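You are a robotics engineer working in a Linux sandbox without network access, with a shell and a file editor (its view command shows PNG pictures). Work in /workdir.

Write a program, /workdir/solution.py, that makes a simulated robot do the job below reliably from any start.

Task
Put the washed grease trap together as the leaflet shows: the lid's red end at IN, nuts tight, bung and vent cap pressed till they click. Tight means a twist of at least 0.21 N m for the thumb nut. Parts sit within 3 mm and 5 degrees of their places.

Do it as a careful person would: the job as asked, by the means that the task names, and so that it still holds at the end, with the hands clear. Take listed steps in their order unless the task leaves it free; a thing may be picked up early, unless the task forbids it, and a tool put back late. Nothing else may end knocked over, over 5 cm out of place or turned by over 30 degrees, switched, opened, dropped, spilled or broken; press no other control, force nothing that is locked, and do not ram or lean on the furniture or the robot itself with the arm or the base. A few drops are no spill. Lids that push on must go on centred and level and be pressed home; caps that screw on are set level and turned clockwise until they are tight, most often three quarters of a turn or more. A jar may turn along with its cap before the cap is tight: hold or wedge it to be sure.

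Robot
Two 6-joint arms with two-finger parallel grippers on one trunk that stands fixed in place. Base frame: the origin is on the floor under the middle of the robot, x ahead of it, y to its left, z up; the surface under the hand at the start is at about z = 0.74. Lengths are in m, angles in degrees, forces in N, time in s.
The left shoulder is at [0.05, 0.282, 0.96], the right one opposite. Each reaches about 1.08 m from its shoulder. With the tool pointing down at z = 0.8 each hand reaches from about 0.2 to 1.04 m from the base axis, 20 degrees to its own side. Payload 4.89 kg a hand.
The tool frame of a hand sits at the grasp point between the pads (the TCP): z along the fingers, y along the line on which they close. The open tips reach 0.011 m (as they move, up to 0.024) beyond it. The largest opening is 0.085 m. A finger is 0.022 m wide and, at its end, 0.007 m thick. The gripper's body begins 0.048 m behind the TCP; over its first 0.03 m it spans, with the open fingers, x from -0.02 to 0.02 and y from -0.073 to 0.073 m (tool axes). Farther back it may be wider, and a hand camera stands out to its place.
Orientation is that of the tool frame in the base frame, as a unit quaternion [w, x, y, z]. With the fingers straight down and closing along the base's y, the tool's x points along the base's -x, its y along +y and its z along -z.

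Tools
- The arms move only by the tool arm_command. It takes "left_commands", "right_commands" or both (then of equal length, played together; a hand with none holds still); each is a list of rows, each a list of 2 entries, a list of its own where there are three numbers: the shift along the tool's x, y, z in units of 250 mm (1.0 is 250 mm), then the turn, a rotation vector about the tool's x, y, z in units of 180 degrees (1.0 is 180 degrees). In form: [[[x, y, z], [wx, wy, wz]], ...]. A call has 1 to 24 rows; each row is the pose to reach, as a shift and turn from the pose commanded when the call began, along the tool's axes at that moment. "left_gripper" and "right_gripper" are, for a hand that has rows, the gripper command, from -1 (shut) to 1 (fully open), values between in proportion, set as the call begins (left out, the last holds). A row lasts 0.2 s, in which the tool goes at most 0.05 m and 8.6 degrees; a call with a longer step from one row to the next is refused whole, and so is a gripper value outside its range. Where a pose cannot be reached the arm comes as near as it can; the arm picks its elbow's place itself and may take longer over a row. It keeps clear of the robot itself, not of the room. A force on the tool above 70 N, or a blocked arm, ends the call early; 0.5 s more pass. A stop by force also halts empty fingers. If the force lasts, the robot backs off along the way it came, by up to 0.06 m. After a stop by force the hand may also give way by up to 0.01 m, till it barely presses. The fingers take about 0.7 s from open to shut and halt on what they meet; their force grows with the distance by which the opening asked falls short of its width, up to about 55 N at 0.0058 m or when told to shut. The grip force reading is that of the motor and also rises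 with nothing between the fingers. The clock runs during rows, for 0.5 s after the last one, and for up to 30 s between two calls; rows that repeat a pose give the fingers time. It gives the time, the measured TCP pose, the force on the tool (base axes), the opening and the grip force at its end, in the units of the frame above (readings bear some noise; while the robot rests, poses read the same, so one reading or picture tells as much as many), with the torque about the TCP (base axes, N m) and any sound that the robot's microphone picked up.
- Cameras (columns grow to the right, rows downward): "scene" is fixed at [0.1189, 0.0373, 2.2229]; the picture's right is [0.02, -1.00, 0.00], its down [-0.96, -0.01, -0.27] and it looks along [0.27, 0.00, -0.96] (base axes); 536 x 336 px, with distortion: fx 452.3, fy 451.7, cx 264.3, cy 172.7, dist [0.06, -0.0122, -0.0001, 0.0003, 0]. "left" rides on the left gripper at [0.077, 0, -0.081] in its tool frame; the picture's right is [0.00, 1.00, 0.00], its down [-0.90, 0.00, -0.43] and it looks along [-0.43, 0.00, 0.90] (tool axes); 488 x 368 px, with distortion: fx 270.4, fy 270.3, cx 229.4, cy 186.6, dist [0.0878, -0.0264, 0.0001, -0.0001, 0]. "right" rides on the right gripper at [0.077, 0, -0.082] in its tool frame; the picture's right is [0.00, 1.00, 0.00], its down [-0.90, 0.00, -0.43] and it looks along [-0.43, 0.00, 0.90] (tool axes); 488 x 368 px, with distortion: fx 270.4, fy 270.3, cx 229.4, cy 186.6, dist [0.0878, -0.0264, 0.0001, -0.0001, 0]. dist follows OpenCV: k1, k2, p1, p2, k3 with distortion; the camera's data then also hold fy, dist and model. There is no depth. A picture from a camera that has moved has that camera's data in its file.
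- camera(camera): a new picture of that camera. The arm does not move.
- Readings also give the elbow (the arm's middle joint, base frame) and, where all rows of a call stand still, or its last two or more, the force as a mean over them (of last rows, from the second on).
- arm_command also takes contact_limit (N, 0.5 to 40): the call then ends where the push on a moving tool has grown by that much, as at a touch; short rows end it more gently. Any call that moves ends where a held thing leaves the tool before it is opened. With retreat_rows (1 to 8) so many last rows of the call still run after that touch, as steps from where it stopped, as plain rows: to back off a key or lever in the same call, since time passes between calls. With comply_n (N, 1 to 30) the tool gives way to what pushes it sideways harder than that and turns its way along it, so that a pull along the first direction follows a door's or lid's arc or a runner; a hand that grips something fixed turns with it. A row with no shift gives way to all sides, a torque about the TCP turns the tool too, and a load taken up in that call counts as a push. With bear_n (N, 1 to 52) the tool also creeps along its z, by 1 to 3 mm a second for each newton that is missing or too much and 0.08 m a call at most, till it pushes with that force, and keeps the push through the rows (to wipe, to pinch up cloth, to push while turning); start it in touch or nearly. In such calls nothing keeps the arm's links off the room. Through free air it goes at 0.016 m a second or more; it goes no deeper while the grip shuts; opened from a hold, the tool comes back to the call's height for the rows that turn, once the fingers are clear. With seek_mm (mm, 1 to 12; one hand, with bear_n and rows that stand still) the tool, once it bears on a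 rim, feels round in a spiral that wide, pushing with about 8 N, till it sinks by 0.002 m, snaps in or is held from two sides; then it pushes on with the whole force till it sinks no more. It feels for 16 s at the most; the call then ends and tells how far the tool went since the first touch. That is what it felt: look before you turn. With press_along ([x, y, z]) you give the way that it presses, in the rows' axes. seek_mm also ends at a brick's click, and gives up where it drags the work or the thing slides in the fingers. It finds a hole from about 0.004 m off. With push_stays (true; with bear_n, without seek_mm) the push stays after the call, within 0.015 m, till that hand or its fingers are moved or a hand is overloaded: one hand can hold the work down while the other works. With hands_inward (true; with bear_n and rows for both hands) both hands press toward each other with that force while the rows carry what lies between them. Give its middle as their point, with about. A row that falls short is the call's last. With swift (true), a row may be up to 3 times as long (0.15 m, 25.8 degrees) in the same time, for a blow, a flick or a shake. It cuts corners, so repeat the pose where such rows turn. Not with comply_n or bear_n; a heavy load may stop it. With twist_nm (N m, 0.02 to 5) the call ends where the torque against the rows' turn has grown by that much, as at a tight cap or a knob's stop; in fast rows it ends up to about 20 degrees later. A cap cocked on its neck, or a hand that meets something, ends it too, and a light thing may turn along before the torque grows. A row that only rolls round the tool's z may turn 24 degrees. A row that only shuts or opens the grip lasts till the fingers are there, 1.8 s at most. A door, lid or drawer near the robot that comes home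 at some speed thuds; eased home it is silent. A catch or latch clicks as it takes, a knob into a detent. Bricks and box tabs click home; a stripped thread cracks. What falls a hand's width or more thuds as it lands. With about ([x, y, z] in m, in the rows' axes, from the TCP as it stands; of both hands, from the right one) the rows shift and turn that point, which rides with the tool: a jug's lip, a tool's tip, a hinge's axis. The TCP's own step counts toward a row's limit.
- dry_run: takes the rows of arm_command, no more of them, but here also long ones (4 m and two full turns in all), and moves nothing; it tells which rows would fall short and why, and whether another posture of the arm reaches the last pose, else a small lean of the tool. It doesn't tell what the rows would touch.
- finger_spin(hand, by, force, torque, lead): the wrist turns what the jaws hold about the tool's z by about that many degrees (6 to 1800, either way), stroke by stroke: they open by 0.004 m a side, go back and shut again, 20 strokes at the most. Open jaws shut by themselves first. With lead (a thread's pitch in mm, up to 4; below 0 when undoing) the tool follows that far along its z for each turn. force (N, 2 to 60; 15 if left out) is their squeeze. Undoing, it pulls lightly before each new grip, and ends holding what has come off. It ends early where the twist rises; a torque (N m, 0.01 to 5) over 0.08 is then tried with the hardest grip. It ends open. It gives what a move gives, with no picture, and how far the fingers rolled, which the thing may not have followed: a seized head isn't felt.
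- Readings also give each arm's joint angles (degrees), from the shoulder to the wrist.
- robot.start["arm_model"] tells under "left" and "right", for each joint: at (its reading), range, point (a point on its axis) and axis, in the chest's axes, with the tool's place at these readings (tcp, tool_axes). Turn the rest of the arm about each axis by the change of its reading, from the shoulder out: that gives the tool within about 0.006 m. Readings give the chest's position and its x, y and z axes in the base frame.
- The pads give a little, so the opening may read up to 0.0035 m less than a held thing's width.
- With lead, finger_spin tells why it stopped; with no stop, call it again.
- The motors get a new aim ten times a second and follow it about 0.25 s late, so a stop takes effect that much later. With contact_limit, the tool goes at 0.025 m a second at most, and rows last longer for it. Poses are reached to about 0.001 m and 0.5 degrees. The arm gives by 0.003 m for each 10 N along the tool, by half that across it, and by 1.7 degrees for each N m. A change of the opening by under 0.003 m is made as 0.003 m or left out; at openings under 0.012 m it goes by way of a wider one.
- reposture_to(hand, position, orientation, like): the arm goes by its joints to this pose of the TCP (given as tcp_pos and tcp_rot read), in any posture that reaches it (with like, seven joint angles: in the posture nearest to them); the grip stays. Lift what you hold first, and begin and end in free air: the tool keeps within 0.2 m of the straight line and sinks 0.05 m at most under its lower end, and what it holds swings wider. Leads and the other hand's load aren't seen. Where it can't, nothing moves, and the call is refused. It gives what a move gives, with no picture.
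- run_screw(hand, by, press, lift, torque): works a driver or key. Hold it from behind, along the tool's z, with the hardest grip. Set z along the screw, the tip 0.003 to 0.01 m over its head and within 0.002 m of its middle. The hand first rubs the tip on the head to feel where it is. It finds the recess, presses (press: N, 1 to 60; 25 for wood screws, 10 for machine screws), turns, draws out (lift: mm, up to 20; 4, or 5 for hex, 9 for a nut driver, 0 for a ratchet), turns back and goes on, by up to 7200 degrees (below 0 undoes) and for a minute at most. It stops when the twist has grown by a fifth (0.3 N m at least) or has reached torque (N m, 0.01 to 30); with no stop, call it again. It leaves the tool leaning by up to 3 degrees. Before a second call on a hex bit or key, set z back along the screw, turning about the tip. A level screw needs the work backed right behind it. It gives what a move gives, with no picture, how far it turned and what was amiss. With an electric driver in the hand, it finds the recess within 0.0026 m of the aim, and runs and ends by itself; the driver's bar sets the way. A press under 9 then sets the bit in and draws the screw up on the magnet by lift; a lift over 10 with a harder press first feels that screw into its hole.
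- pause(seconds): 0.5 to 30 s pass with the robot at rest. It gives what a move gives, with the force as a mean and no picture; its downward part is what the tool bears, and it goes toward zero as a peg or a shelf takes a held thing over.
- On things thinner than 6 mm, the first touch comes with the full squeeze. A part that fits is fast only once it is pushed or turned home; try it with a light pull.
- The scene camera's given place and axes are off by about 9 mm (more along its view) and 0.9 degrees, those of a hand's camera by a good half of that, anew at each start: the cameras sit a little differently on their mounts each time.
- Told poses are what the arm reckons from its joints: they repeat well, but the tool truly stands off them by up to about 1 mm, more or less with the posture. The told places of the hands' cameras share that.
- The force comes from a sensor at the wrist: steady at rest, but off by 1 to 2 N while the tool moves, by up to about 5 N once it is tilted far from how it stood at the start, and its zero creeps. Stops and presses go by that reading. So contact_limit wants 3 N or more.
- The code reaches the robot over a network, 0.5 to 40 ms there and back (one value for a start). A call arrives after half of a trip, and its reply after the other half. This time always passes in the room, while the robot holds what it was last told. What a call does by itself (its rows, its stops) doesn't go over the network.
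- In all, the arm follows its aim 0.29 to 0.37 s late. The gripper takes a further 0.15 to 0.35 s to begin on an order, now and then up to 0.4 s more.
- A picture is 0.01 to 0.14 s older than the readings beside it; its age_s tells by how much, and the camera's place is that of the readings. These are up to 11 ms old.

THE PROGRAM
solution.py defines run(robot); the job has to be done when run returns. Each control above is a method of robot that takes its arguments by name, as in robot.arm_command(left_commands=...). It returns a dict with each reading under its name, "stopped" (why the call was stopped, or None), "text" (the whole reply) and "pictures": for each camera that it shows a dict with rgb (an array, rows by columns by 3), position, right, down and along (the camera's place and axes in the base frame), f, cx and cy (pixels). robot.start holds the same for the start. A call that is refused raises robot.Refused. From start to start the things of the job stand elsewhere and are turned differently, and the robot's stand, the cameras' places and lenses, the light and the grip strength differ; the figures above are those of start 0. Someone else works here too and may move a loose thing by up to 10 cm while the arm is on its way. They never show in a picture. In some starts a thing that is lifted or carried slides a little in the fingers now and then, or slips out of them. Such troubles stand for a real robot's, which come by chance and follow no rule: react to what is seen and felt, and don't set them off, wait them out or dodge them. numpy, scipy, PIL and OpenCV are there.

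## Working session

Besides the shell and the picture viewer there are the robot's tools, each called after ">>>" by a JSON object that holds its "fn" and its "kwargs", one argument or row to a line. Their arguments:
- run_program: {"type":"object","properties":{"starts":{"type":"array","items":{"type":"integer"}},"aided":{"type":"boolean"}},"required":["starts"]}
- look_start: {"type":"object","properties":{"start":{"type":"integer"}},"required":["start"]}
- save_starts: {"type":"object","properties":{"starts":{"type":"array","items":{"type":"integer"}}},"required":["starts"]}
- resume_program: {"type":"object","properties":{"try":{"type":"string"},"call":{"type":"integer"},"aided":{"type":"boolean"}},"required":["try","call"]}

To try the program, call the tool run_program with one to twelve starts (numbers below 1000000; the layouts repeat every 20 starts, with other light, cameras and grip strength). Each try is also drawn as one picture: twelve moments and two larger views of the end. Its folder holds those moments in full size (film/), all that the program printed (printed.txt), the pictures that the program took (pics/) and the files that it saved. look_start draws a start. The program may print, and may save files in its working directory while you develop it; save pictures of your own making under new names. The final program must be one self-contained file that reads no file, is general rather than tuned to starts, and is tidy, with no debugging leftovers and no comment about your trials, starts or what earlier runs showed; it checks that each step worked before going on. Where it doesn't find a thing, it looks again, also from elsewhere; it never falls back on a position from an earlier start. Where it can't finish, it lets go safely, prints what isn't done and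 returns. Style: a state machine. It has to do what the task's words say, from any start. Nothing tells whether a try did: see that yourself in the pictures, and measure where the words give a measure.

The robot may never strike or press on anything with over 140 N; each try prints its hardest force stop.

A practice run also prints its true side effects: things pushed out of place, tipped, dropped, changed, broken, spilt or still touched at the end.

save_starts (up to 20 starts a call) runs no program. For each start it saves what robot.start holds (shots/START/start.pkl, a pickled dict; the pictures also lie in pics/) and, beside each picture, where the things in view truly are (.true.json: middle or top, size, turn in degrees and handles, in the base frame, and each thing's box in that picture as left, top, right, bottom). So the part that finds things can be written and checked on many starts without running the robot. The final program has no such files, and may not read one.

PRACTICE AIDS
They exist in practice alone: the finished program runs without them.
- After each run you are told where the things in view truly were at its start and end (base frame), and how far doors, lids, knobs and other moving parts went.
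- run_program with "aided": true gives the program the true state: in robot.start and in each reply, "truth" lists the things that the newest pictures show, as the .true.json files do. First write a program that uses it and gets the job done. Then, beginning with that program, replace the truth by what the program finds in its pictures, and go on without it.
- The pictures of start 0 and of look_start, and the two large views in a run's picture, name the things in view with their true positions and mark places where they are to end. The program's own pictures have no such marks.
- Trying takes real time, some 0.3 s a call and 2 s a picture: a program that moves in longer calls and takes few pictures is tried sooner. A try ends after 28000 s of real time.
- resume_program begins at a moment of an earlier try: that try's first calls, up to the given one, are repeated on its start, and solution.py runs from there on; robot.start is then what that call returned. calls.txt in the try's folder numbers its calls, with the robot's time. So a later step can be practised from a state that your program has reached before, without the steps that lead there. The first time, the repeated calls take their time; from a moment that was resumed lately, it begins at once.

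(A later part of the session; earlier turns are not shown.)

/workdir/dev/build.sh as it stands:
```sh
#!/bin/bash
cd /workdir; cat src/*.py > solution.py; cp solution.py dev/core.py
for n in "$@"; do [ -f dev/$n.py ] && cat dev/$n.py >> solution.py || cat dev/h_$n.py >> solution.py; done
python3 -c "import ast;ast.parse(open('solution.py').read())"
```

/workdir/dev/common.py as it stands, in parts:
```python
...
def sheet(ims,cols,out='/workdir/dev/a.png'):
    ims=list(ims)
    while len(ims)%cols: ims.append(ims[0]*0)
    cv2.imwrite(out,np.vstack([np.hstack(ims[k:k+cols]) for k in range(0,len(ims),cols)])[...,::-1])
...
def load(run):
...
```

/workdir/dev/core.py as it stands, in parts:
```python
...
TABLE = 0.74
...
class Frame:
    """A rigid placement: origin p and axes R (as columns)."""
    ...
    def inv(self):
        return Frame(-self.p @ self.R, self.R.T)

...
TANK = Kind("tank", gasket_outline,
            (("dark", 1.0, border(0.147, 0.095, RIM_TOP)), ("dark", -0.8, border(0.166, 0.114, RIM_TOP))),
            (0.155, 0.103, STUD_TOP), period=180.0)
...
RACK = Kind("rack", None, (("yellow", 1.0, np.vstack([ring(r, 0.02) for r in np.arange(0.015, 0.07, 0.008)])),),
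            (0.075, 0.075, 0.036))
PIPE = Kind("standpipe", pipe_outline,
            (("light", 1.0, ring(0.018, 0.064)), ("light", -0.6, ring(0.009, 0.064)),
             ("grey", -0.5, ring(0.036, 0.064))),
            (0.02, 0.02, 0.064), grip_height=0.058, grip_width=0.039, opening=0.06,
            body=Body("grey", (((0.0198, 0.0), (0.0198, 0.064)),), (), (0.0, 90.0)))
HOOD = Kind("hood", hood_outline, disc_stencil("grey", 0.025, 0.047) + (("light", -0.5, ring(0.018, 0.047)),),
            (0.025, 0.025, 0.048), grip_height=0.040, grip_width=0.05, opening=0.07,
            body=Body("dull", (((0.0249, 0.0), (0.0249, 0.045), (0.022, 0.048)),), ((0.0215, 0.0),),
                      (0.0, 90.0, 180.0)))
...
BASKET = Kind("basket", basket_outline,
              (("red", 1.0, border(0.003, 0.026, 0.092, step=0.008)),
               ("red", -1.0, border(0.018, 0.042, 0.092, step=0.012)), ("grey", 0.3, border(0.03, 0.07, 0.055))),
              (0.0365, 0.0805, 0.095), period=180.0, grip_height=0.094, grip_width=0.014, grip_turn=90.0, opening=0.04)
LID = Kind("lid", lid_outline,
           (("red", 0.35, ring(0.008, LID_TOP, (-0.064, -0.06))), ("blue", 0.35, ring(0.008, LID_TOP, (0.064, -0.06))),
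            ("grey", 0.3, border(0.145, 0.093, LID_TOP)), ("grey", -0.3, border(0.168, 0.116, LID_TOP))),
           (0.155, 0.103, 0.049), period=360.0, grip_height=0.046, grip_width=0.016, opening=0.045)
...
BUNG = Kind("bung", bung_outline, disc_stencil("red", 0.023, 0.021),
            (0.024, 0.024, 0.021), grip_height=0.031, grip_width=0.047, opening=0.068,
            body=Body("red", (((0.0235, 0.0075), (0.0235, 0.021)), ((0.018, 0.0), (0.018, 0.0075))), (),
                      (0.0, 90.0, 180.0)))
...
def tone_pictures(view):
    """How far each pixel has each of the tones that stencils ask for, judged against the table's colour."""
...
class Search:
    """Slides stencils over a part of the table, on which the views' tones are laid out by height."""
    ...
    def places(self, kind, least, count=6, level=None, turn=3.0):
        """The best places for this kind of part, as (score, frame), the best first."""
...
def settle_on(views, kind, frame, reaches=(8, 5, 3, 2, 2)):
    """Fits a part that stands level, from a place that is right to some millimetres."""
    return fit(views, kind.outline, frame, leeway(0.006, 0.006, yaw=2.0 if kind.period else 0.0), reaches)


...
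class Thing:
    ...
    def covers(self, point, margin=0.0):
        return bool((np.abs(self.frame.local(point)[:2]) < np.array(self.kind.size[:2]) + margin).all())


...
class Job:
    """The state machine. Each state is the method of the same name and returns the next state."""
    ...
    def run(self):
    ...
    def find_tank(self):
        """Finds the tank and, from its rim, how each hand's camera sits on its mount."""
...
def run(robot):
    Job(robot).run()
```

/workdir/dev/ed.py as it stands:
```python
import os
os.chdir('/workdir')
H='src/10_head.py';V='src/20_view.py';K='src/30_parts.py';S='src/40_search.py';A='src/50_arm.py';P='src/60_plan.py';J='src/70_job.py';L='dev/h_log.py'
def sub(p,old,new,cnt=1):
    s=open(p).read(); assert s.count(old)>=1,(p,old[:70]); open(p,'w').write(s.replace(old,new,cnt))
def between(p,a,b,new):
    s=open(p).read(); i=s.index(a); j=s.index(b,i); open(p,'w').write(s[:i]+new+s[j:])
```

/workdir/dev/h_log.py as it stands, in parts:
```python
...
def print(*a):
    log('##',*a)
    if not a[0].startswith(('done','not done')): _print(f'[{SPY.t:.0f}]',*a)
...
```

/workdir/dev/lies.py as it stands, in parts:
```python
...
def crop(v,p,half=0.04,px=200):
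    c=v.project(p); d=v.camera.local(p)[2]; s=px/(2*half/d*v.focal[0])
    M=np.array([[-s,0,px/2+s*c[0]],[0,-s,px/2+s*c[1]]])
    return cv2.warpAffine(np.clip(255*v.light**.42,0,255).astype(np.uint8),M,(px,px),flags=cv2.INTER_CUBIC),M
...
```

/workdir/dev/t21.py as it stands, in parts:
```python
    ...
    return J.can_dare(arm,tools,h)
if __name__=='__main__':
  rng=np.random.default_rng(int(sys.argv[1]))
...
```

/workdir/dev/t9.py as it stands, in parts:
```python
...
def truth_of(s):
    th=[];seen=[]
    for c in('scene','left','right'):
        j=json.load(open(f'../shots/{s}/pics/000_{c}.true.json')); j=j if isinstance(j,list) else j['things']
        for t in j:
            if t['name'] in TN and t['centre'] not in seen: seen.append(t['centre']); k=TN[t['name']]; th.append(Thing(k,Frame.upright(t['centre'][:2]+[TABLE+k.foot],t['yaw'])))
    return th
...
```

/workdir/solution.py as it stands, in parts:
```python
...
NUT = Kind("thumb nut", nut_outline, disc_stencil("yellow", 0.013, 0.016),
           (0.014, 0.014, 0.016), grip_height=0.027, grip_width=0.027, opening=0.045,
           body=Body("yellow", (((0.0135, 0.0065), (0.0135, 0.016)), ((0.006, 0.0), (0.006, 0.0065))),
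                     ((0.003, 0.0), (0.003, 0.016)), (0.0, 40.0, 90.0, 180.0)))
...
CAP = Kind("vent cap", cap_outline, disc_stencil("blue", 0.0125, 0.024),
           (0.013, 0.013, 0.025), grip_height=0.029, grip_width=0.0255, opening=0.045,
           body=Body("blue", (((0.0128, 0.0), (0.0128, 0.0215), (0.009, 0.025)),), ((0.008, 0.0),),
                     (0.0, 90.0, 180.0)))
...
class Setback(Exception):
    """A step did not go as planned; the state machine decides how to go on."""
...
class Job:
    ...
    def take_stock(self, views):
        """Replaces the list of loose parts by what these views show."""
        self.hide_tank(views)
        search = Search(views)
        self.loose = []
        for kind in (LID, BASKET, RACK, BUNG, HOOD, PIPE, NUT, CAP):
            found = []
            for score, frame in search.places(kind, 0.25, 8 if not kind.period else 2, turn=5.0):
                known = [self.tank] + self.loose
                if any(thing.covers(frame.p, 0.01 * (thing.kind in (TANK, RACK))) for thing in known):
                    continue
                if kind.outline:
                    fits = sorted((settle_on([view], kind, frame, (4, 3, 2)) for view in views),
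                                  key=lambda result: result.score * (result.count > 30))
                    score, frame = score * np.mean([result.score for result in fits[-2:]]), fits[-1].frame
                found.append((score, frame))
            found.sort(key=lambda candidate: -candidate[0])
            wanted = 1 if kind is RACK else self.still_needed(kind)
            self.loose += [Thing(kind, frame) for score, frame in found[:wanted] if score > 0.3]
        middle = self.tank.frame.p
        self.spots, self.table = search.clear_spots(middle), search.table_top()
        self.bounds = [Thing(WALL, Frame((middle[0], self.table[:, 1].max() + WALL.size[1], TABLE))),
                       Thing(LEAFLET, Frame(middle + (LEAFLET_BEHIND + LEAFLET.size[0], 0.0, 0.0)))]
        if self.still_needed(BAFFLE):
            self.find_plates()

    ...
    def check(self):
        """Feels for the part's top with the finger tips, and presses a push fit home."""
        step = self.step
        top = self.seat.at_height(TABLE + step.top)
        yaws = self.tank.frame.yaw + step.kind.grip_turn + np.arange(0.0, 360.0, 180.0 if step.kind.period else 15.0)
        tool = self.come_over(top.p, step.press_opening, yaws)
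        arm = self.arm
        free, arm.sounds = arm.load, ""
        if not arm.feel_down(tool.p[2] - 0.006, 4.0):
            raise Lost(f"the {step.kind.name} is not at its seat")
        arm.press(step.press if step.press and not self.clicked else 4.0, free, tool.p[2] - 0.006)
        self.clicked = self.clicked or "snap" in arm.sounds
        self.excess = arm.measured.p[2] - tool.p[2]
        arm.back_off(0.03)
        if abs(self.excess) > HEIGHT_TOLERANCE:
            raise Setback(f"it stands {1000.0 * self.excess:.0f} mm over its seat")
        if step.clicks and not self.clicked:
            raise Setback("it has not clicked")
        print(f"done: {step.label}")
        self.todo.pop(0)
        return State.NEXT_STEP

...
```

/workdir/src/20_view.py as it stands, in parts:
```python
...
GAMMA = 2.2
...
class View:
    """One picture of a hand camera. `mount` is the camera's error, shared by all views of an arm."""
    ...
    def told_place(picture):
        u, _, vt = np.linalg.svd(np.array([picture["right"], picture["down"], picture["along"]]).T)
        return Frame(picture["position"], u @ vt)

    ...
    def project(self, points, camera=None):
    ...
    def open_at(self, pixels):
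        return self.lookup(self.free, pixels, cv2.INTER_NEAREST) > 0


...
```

View /workdir/runs/034_start528/film.png

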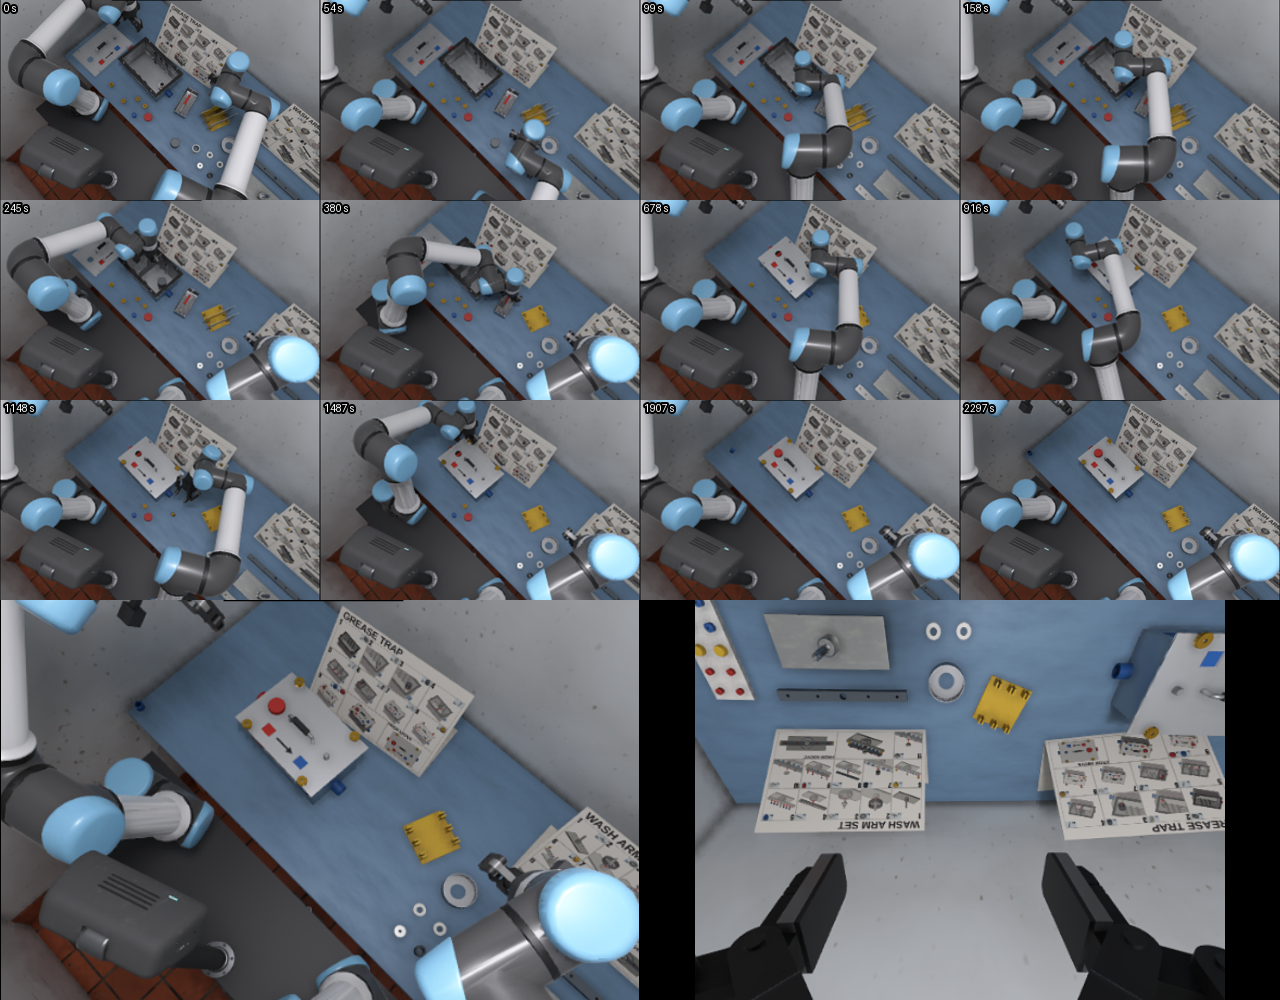

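```bash
cd /workdir; python3 - <<'EOF'
import re
def show(run,a,b):
    prev=None;o=[]
    for l in open(f'runs/{run}/calls.txt'):
        n,t,_,k=l.split()[:4]; n=int(n);t=float(t)
        if a<=t<=b and prev is not None: o.append(f"{k[0].upper()}" if k!='arm_command' else f"{t-prev:.1f}")
        prev=t
    print(run,' '.join(o))
show('034_start528',1640,1990)
EOF
for r in 030_start7 030_start13 030_start11; do echo $r; grep -E "   shift|STOP|slipped" runs/$r/log.txt | sed 's/  */ /g' | cut -c1-125 | grep -v "row 3 \|row 2 " | head -24; done; grep -c "   shift" runs/030*/log.txt runs/029*/log.txt | tr '\n' ' '
```

```text
034_start528 F F 1.4 0.9 D 0.8 1.7 2.4 1.0 1.1 1.0 1.1 D 1.0 1.7 7.0 1.2 C 1.5 1.6 1.2 C 2.1 3.7 4.0 C 1.3 2.8 C 1.3 1.3 3.2 1.0 1.0 1.1 1.0 0.9 1.2 1.3 D 1.0 2.3 2.3 1.2 2.4 1.0 1.0 1.1 1.0 1.3 2.4 2.8 D 4.3 1.2 7.1 1.3 C 1.2 1.9 1.2 C 2.1 3.8 0.9 3.0 C 1.7 C 2.1 2.2 C 1.7 C D 3.0 9.1 1.3 C D 1.4 2.5 8.2 1.2 C D 1.5 1.8 8.2 1.2 C D D 1.4 1.9 7.1 1.3 1.2 3.0 1.2 1.5 1.6 2.2 1.4 1.3 2.6 C 1.7 C 1.8 2.9 1.2 C 1.7 C 3.9 D 3.2 9.1 1.3 C D 1.4 2.1 8.2 1.2 C D D 1.4 5.3 6.2 1.3 C D D 1.1 3.8 7.2 1.2 3.0 1.3 2.0 1.7 1.9 1.6 1.3 2.8 C
030_start7
[533] shift left [-35.9 40. 0. ] [-30. -50. -0.] [391. -35. 740.] 90.0 0.05
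[631] shift left [-30.4 40. -0. ] [-120. -50. 0.] [484. -41. 740.] 0.0 0.05
[962] STOP stopped in row 13 (right hand): the held thing left the tool; the commanded pose is now the measured one thud
[962] ## basket: it slipped out of the fingers
[1264] shift right [-90.9 -60. 0. ] [ 0. 30. 0.] [556. -35. 740.] 90.0 0.027
[1287] STOP stopped in row 9 (right hand): the held thing left the tool; the commanded pose is now the measured one thud
[1287] ## thumb nut: it slipped out of the fingers
[1357] shift right [35.5 40. 0. ] [ 0. 40. 0.] [484. -38. 740.] 90.0 0.027
[1439] shift right [175.2 40. 0. ] [-30. -50. 0.] [484. -38. 740.] 0.0 0.027
[1480] STOP stopped in row 1 (right hand): the held thing left the tool; the commanded pose is now the measured one thud
[1480] ## thumb nut: it slipped out of the fingers
[2804] shift left [-106. -50. 0.] [ 0. 40. 0.] [613. 373. 740.] 0.0 0.0255
030_start13
[231] shift right [45.4 40. -0. ] [120. -50. 0.] [457. 154. 740.] 0.0 0.05
[803] shift left [ 90.5 -20. -0. ] [ 30. -20. 0.] [448. 532. 740.] 180.0 0.027
[895] shift left [-12.6 -60. 0. ] [-30. 30. 0.] [457. -80. 740.] 90.0 0.027
[988] shift right [148.9 30. 0. ] [120. -60. -0.] [457. -80. 740.] 0.0 0.027
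[1012] STOP stopped in row 5 (right hand): the held thing left the tool; the commanded pose is now the measured one 
[1012] ## thumb nut: it slipped out of the fingers
[1082] shift left [-137.5 -60. 0. ] [-30. 30. 0.] [445. -80. 740.] 90.0 0.027
[1175] shift right [149.3 30. 0. ] [120. -60. -0.] [445. -80. 740.] 0.0 0.027
[2403] shift left [-34.1 -50. 0. ] [ 0. 40. 0.] [574. 517. 740.] 0.0 0.0255
[2442] STOP stopped in row 5 (left hand): the held thing left the tool; the commanded pose is now the measured one 
[2442] ## vent cap: it slipped out of the fingers
030_start11
[253] shift left [ 2.1 40. 0. ] [-150. -50. 0.] [463. 259. 740.] 0.0 0.05
[797] STOP stopped in row 4 (left hand): the held thing left the tool; the commanded pose is now the measured one 
[797] ## thumb nut: it slipped out of the fingers
[861] shift left [-105.4 -60. 0. ] [-120. 30. 0.] [ 634. -257. 740.] 90.0 0.027
[951] shift right [62.8 40. 0. ] [-60. -50. -0.] [ 583. -164. 740.] 0.0 0.027
[2052] shift left [-28.9 40. 0. ] [-90. -50. 0.] [400. 244. 740.] 90.0 0.047
[2140] shift left [-91.5 30. 0. ] [-90. -60. 0.] [400. 244. 740.] 0.0 0.047
[2384] shift right [44.1 30. 0. ] [-0. 30. 0.] [406. 100. 740.] 90.0 0.025
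[2518] shift right [90.2 40. 0. ] [ 90. -50. 0.] [397. -11. 740.] 0.0 0.0255
runs/030_start1/log.txt:1 runs/030_start10/log.txt:5 runs/030_start11/log.txt:7 runs/030_start13/log.txt:7 runs/030_start17/log.txt:3 runs/030_start2/log.txt:7 runs/030_start3/log.txt:3 runs/030_start4/log.txt:0 runs/030_start5/log.txt:5 runs/030_start6/log.txt:3 runs/030_start7/log.txt:6 runs/030_start8/log.txt:1 runs/029_start0/log.txt:0 runs/029_start9/log.txt:4 
```

```bash
cd /workdir; cat > dev/replay.py <<'EOF'
from common import *
import json,os
def pics_of(run):
    d=f'/workdir/runs/{run}/pics/'; out=[]
    for f in sorted((f for f in os.listdir(d) if f.endswith('.png') and 'scene' not in f),key=lambda f:int(f.split('_')[0])):
        j=json.load(open(d+f[:-4]+'.json')); j['rgb']=cv2.imread(d+f)[...,::-1]; out.append((int(f.split('_')[0]),f[:-4].split('_')[1],j))
    return out
class Rb: pass
def replay(run):
    s=int(run.split('start')[1]); r=Rb(); r.start=pickle.load(open(f'/workdir/shots/{s%20}/start.pkl','rb')); J=Job(r)
    P=[p for p in pics_of(run) if p[0]]; it=iter(P)
    def look_from(tool):
        n,h,j=next(it); a=[a for a in J.arms if a.name==h][0]; v=View(j,a.mount,View.told_place(j)@a.camera_in_tool.inv(),0.085); v.n=n; J.seen.append(v); return v
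    J.seen=[]; J.look_from=look_from; J.use=lambda a:setattr(J,'arm',a) or a; J.find_plates=lambda:None
    J.find_tank(); return J
def cands(views,kind):
    o=[]
    for score,frame in Search(views).places(kind,0.15,6,turn=5.):
        fits=sorted((settle_on([v],kind,frame,(4,3,2)) for v in views),key=lambda r:r.score*(r.count>30))
        o.append((score,np.mean([r.score for r in fits[-2:]]),fits[-1].frame.p[:2]))
    return o
if __name__=='__main__':
    J=replay(sys.argv[1]); print([(t.kind.name[:5],np.round(t.frame.p[:2],3).tolist()) for t in J.loose])
    for c in cands(J.seen,PIPE): print(f'{c[0]:.2f} {c[1]:.2f}',np.round(c[2],3))
    T=Frame((0.45,-0.009,TABLE)); ims=[]
    for v in J.seen:
        c=v.project(T((0,0,.04)))
        if v.open_at(c[None])[0]:
            t=tone_pictures(v); crop=lambda im:cv2.resize(cv2.getRectSubPix(np.ascontiguousarray(im),(70,70),tuple(map(float,c))),(210,210),interpolation=cv2.INTER_CUBIC)
            ims.append(np.vstack([crop((255*v.light**(1/GAMMA)).astype(np.uint8))]+[crop((255*np.dstack([t[k]]*3)).astype(np.uint8)) for k in('light',)]))
    sheet(ims,len(ims))
EOF
dev/py replay.py 034_start527
```

```text
[('lid', [0.517, 0.51]), ('baske', [0.665, -0.05]), ('rack', [0.583, -0.197]), ('bung', [0.351, 0.056]), ('hood', [0.455, -0.009]), ('thumb', [0.341, 0.211]), ('thumb', [0.463, 0.335]), ('thumb', [0.374, 0.276]), ('thumb', [0.323, 0.149]), ('vent ', [0.33, -0.095])]
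0.93 0.95 [ 0.45 -0.01]
0.28 0.18 [0.8  0.11]
0.18 0.08 [ 0.4  -0.34]
0.17 0.13 [ 0.83 -0.5 ]
0.17 0.07 [ 0.37 -0.33]
0.15 0.00 [0.78 0.27]
```

View /workdir/dev/a.png

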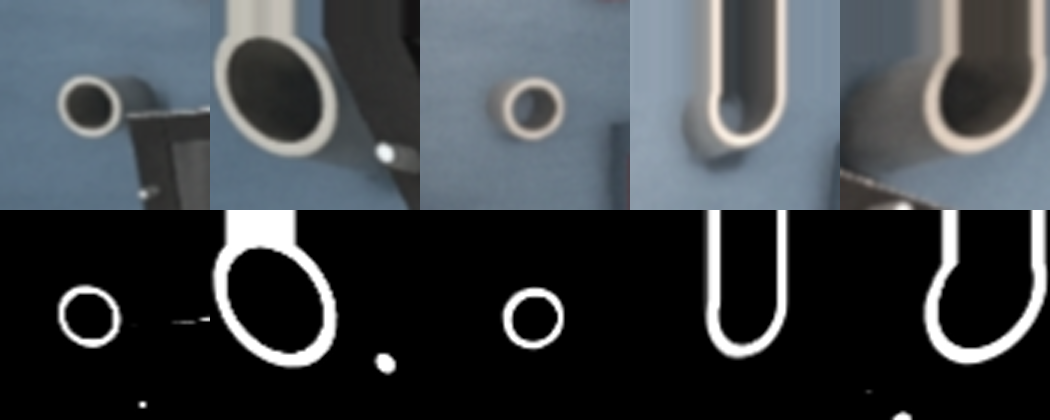

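```bash
cd /workdir; cat > dev/t24.py <<'EOF'
from replay import *
from t9 import truth_of
for run in sys.argv[1:]:
    s=int(run.split('start')[1]); th=truth_of(s%20)+truth_of(s%20+20)*0 if 0 else truth_of(s%20)
    try: J=replay(run)
    except Exception as e: print(run,'ERR',e); continue
    o=[]
    def who(p):
        t=min(th,key=lambda t:np.linalg.norm(t.frame.p[:2]-p[:2])); return t.kind.name[-4:] if np.linalg.norm(t.frame.p[:2]-p[:2])<.015 else '-'
    bad=[f'{t.kind.name[-4:]}@{who(t.frame.p)}' for t in J.loose if t.kind is not RACK and who(t.frame.p)!=t.kind.name[-4:]]
    for kind in (PIPE,HOOD):
        c=[x for x in cands(J.seen,kind) if not any(t.covers(np.r_[x[2],0],.01*(t.kind in(TANK,RACK))) for t in [J.tank]+J.loose if t.kind in(TANK,LID,BASKET,RACK,BUNG))]
        c.sort(key=lambda x:-x[0]*x[1]); o.append(kind.name[-4:]+': '+' '.join(f'{who(x[2])} {x[0]:.2f}*{x[1]:.2f}' for x in c[:2]))
    print(s,' | '.join(o),len(J.loose),bad or '',flush=True)
EOF
R=($(ls runs | grep -E "^03[234]_")); (timeout 570 dev/py t24.py ${R[@]:0:18} > /tmp/o1 2>&1 & timeout 570 dev/py t24.py ${R[@]:18} > /tmp/o2 2>&1; wait); cat /tmp/o1 /tmp/o2
```

```text
500 pipe: pipe 0.65*1.00 - 0.32*0.19 | hood: hood 0.99*0.83 - 0.73*0.19 11 
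501 pipe: pipe 0.95*0.50 - 0.19*0.36 | hood: hood 0.99*1.00 - 0.67*0.54 11 
502 pipe: pipe 0.85*0.89 - 0.17*0.08 | hood: hood 0.98*0.82 pipe 0.78*0.54 10 
503 pipe: pipe 0.80*0.92 - 0.16*0.16 | hood: hood 0.97*0.99 pipe 0.83*0.50 11 
504 pipe: pipe 0.87*0.89 - 0.19*0.12 | hood: hood 1.00*0.88 pipe 0.81*0.68 11 
505 pipe: pipe 0.85*0.97 - 0.18*0.38 | hood: hood 0.98*0.89 - 0.86*0.16 10 
506 pipe: pipe 0.90*0.97 - 0.19*0.42 | hood: hood 1.00*0.71 pipe 0.69*0.48 11 
507 pipe: pipe 0.97*0.97 - 0.22*0.17 | hood: pipe 0.84*0.65 hood 0.99*0.39 10 ['hood@pipe']
508 pipe: pipe 0.99*0.50 - 0.19*0.13 | hood: hood 1.00*1.00 - 0.86*0.22 11 
509 pipe: pipe 0.71*1.00 - 0.20*0.21 | hood: hood 0.98*1.00 - 0.76*0.38 11 
510 pipe: pipe 0.71*0.92 - 0.25*0.36 | hood: hood 1.00*1.00 pipe 0.83*0.56 11 
511 pipe: pipe 0.93*0.46 - 0.21*0.04 | hood: hood 0.95*0.97 - 0.71*0.36 11 
512 pipe: pipe 0.95*0.93 - 0.33*0.18 | hood: hood 1.00*1.00 - 0.70*0.27 11 
513 pipe: pipe 0.88*0.94 - 0.28*0.16 | hood: hood 1.00*0.88 pipe 0.73*0.51 11 
514 pipe: pipe 0.90*0.98 - 0.17*0.12 | hood: hood 0.98*0.99 pipe 0.84*0.51 11 
515 pipe: pipe 0.86*0.95 - 0.22*0.28 | hood: hood 1.00*0.96 pipe 0.72*0.59 11 
516 pipe: pipe 0.85*0.97 - 0.39*0.18 | hood: hood 0.96*1.00 pipe 0.71*0.46 11 
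517 pipe: pipe 0.68*0.95 - 0.27*0.18 | hood: hood 1.00*0.90 pipe 0.74*0.64 11 
518 pipe: pipe 0.86*0.94 - 0.26*0.17 | hood: hood 0.99*0.98 pipe 0.86*0.62 11 
519 pipe: pipe 0.91*0.97 - 0.21*0.21 | hood: hood 0.98*0.72 - 0.88*0.27 11 
520 pipe: pipe 0.68*1.00 - 0.33*0.19 | hood: hood 1.00*0.83 - 0.73*0.18 11 
521 pipe: pipe 0.99*0.50 - 0.18*0.16 | hood: hood 0.99*0.94 - 0.66*0.47 11 
522 pipe: pipe 0.88*0.84 - 0.29*0.45 | hood: hood 0.98*0.96 pipe 0.80*0.58 11 
523 pipe: pipe 0.87*0.94 - 0.21*0.11 | hood: hood 0.98*1.00 pipe 0.80*0.56 11 
524 pipe: pipe 0.93*0.88 - 0.26*0.11 | hood: hood 1.00*0.85 pipe 0.79*0.62 11 
525 pipe: pipe 0.75*0.97 - 0.39*0.14 | hood: hood 0.99*0.39 - 0.75*0.22 11 
526 pipe: pipe 0.89*0.96 - 0.21*0.37 | hood: hood 1.00*0.75 - 0.70*0.36 11 
527 pipe: pipe 0.93*0.95 - 0.28*0.18 | hood: pipe 0.83*0.62 hood 0.98*0.37 10 ['hood@pipe']
528 pipe: pipe 0.99*0.50 - 0.30*0.39 | hood: hood 1.00*0.90 - 0.77*0.27 11 
529 pipe: pipe 0.78*1.00 - 0.17*0.19 | hood: hood 0.99*1.00 - 0.68*0.33 11 
530 pipe: pipe 0.46*0.91 - 0.22*0.36 | hood: hood 1.00*1.00 pipe 0.85*0.57 11 
531 pipe: pipe 0.94*0.45 - 0.16*0.23 | hood: hood 0.94*0.99 - 0.68*0.37 11 
532 pipe: pipe 0.71*0.89 - 0.31*0.13 | hood: hood 1.00*1.00 - 0.80*0.25 11 
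533 pipe: pipe 0.78*0.96 - 0.25*0.14 | hood: hood 1.00*0.88 pipe 0.70*0.57 11 
534 pipe: pipe 0.90*0.99 - 0.22*0.29 | hood: hood 0.98*0.83 pipe 0.85*0.45 11 
535 pipe: pipe 0.88*0.94 - 0.21*0.27 | hood: hood 1.00*0.90 pipe 0.72*0.63 11 
```

```bash
cd /workdir; cat > /tmp/e.py <<'EOF'
from ed import *
sub(J,'for kind in (LID, BASKET, RACK, BUNG, HOOD, PIPE, NUT, CAP):','for kind in (LID, BASKET, RACK, BUNG, PIPE, HOOD, NUT, CAP):')
sub(J,'"""Replaces the list of loose parts by what these views show."""','"""Replaces the list of loose parts by what these views show; the more telling shapes claim a place first."""')
sub(J,'raise Setback(f"it stands {1000.0 * self.excess:.0f} mm over its seat")','raise Setback(f"its top feels {1000.0 * self.excess:+.0f} mm off its height")')
EOF
dev/py /tmp/e.py; dev/build.sh; awk 'length>120{print FILENAME":"FNR": "length}' solution.py; diff solution.py dev/clean_033.py | grep -c '^<'; (timeout 500 dev/py t24.py 032_start507 034_start527 034_start525 032_start502 > /tmp/o1 2>&1 & timeout 500 dev/py t24.py 033_start518 032_start504 034_start530 032_start511 > /tmp/o2 2>&1; wait); cat /tmp/o1 /tmp/o2; cp solution.py dev/clean_035.py
```

```text
3
507 pipe: pipe 0.97*0.97 - 0.22*0.17 | hood: pipe 0.84*0.65 hood 0.99*0.39 11 
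527 pipe: pipe 0.93*0.95 - 0.28*0.18 | hood: pipe 0.83*0.62 hood 0.98*0.37 11 
525 pipe: pipe 0.75*0.97 - 0.39*0.14 | hood: hood 0.99*0.39 - 0.75*0.22 11 
502 pipe: pipe 0.85*0.89 - 0.17*0.08 | hood: hood 0.98*0.82 pipe 0.78*0.54 10 
518 pipe: pipe 0.86*0.94 - 0.26*0.17 | hood: hood 0.99*0.98 pipe 0.86*0.62 11 
504 pipe: pipe 0.87*0.89 - 0.19*0.12 | hood: hood 1.00*0.88 pipe 0.81*0.68 11 
530 pipe: pipe 0.46*0.91 - 0.22*0.36 | hood: hood 1.00*1.00 pipe 0.85*0.57 11 
511 pipe: pipe 0.93*0.46 - 0.21*0.04 | hood: hood 0.95*0.97 - 0.71*0.36 11 
```

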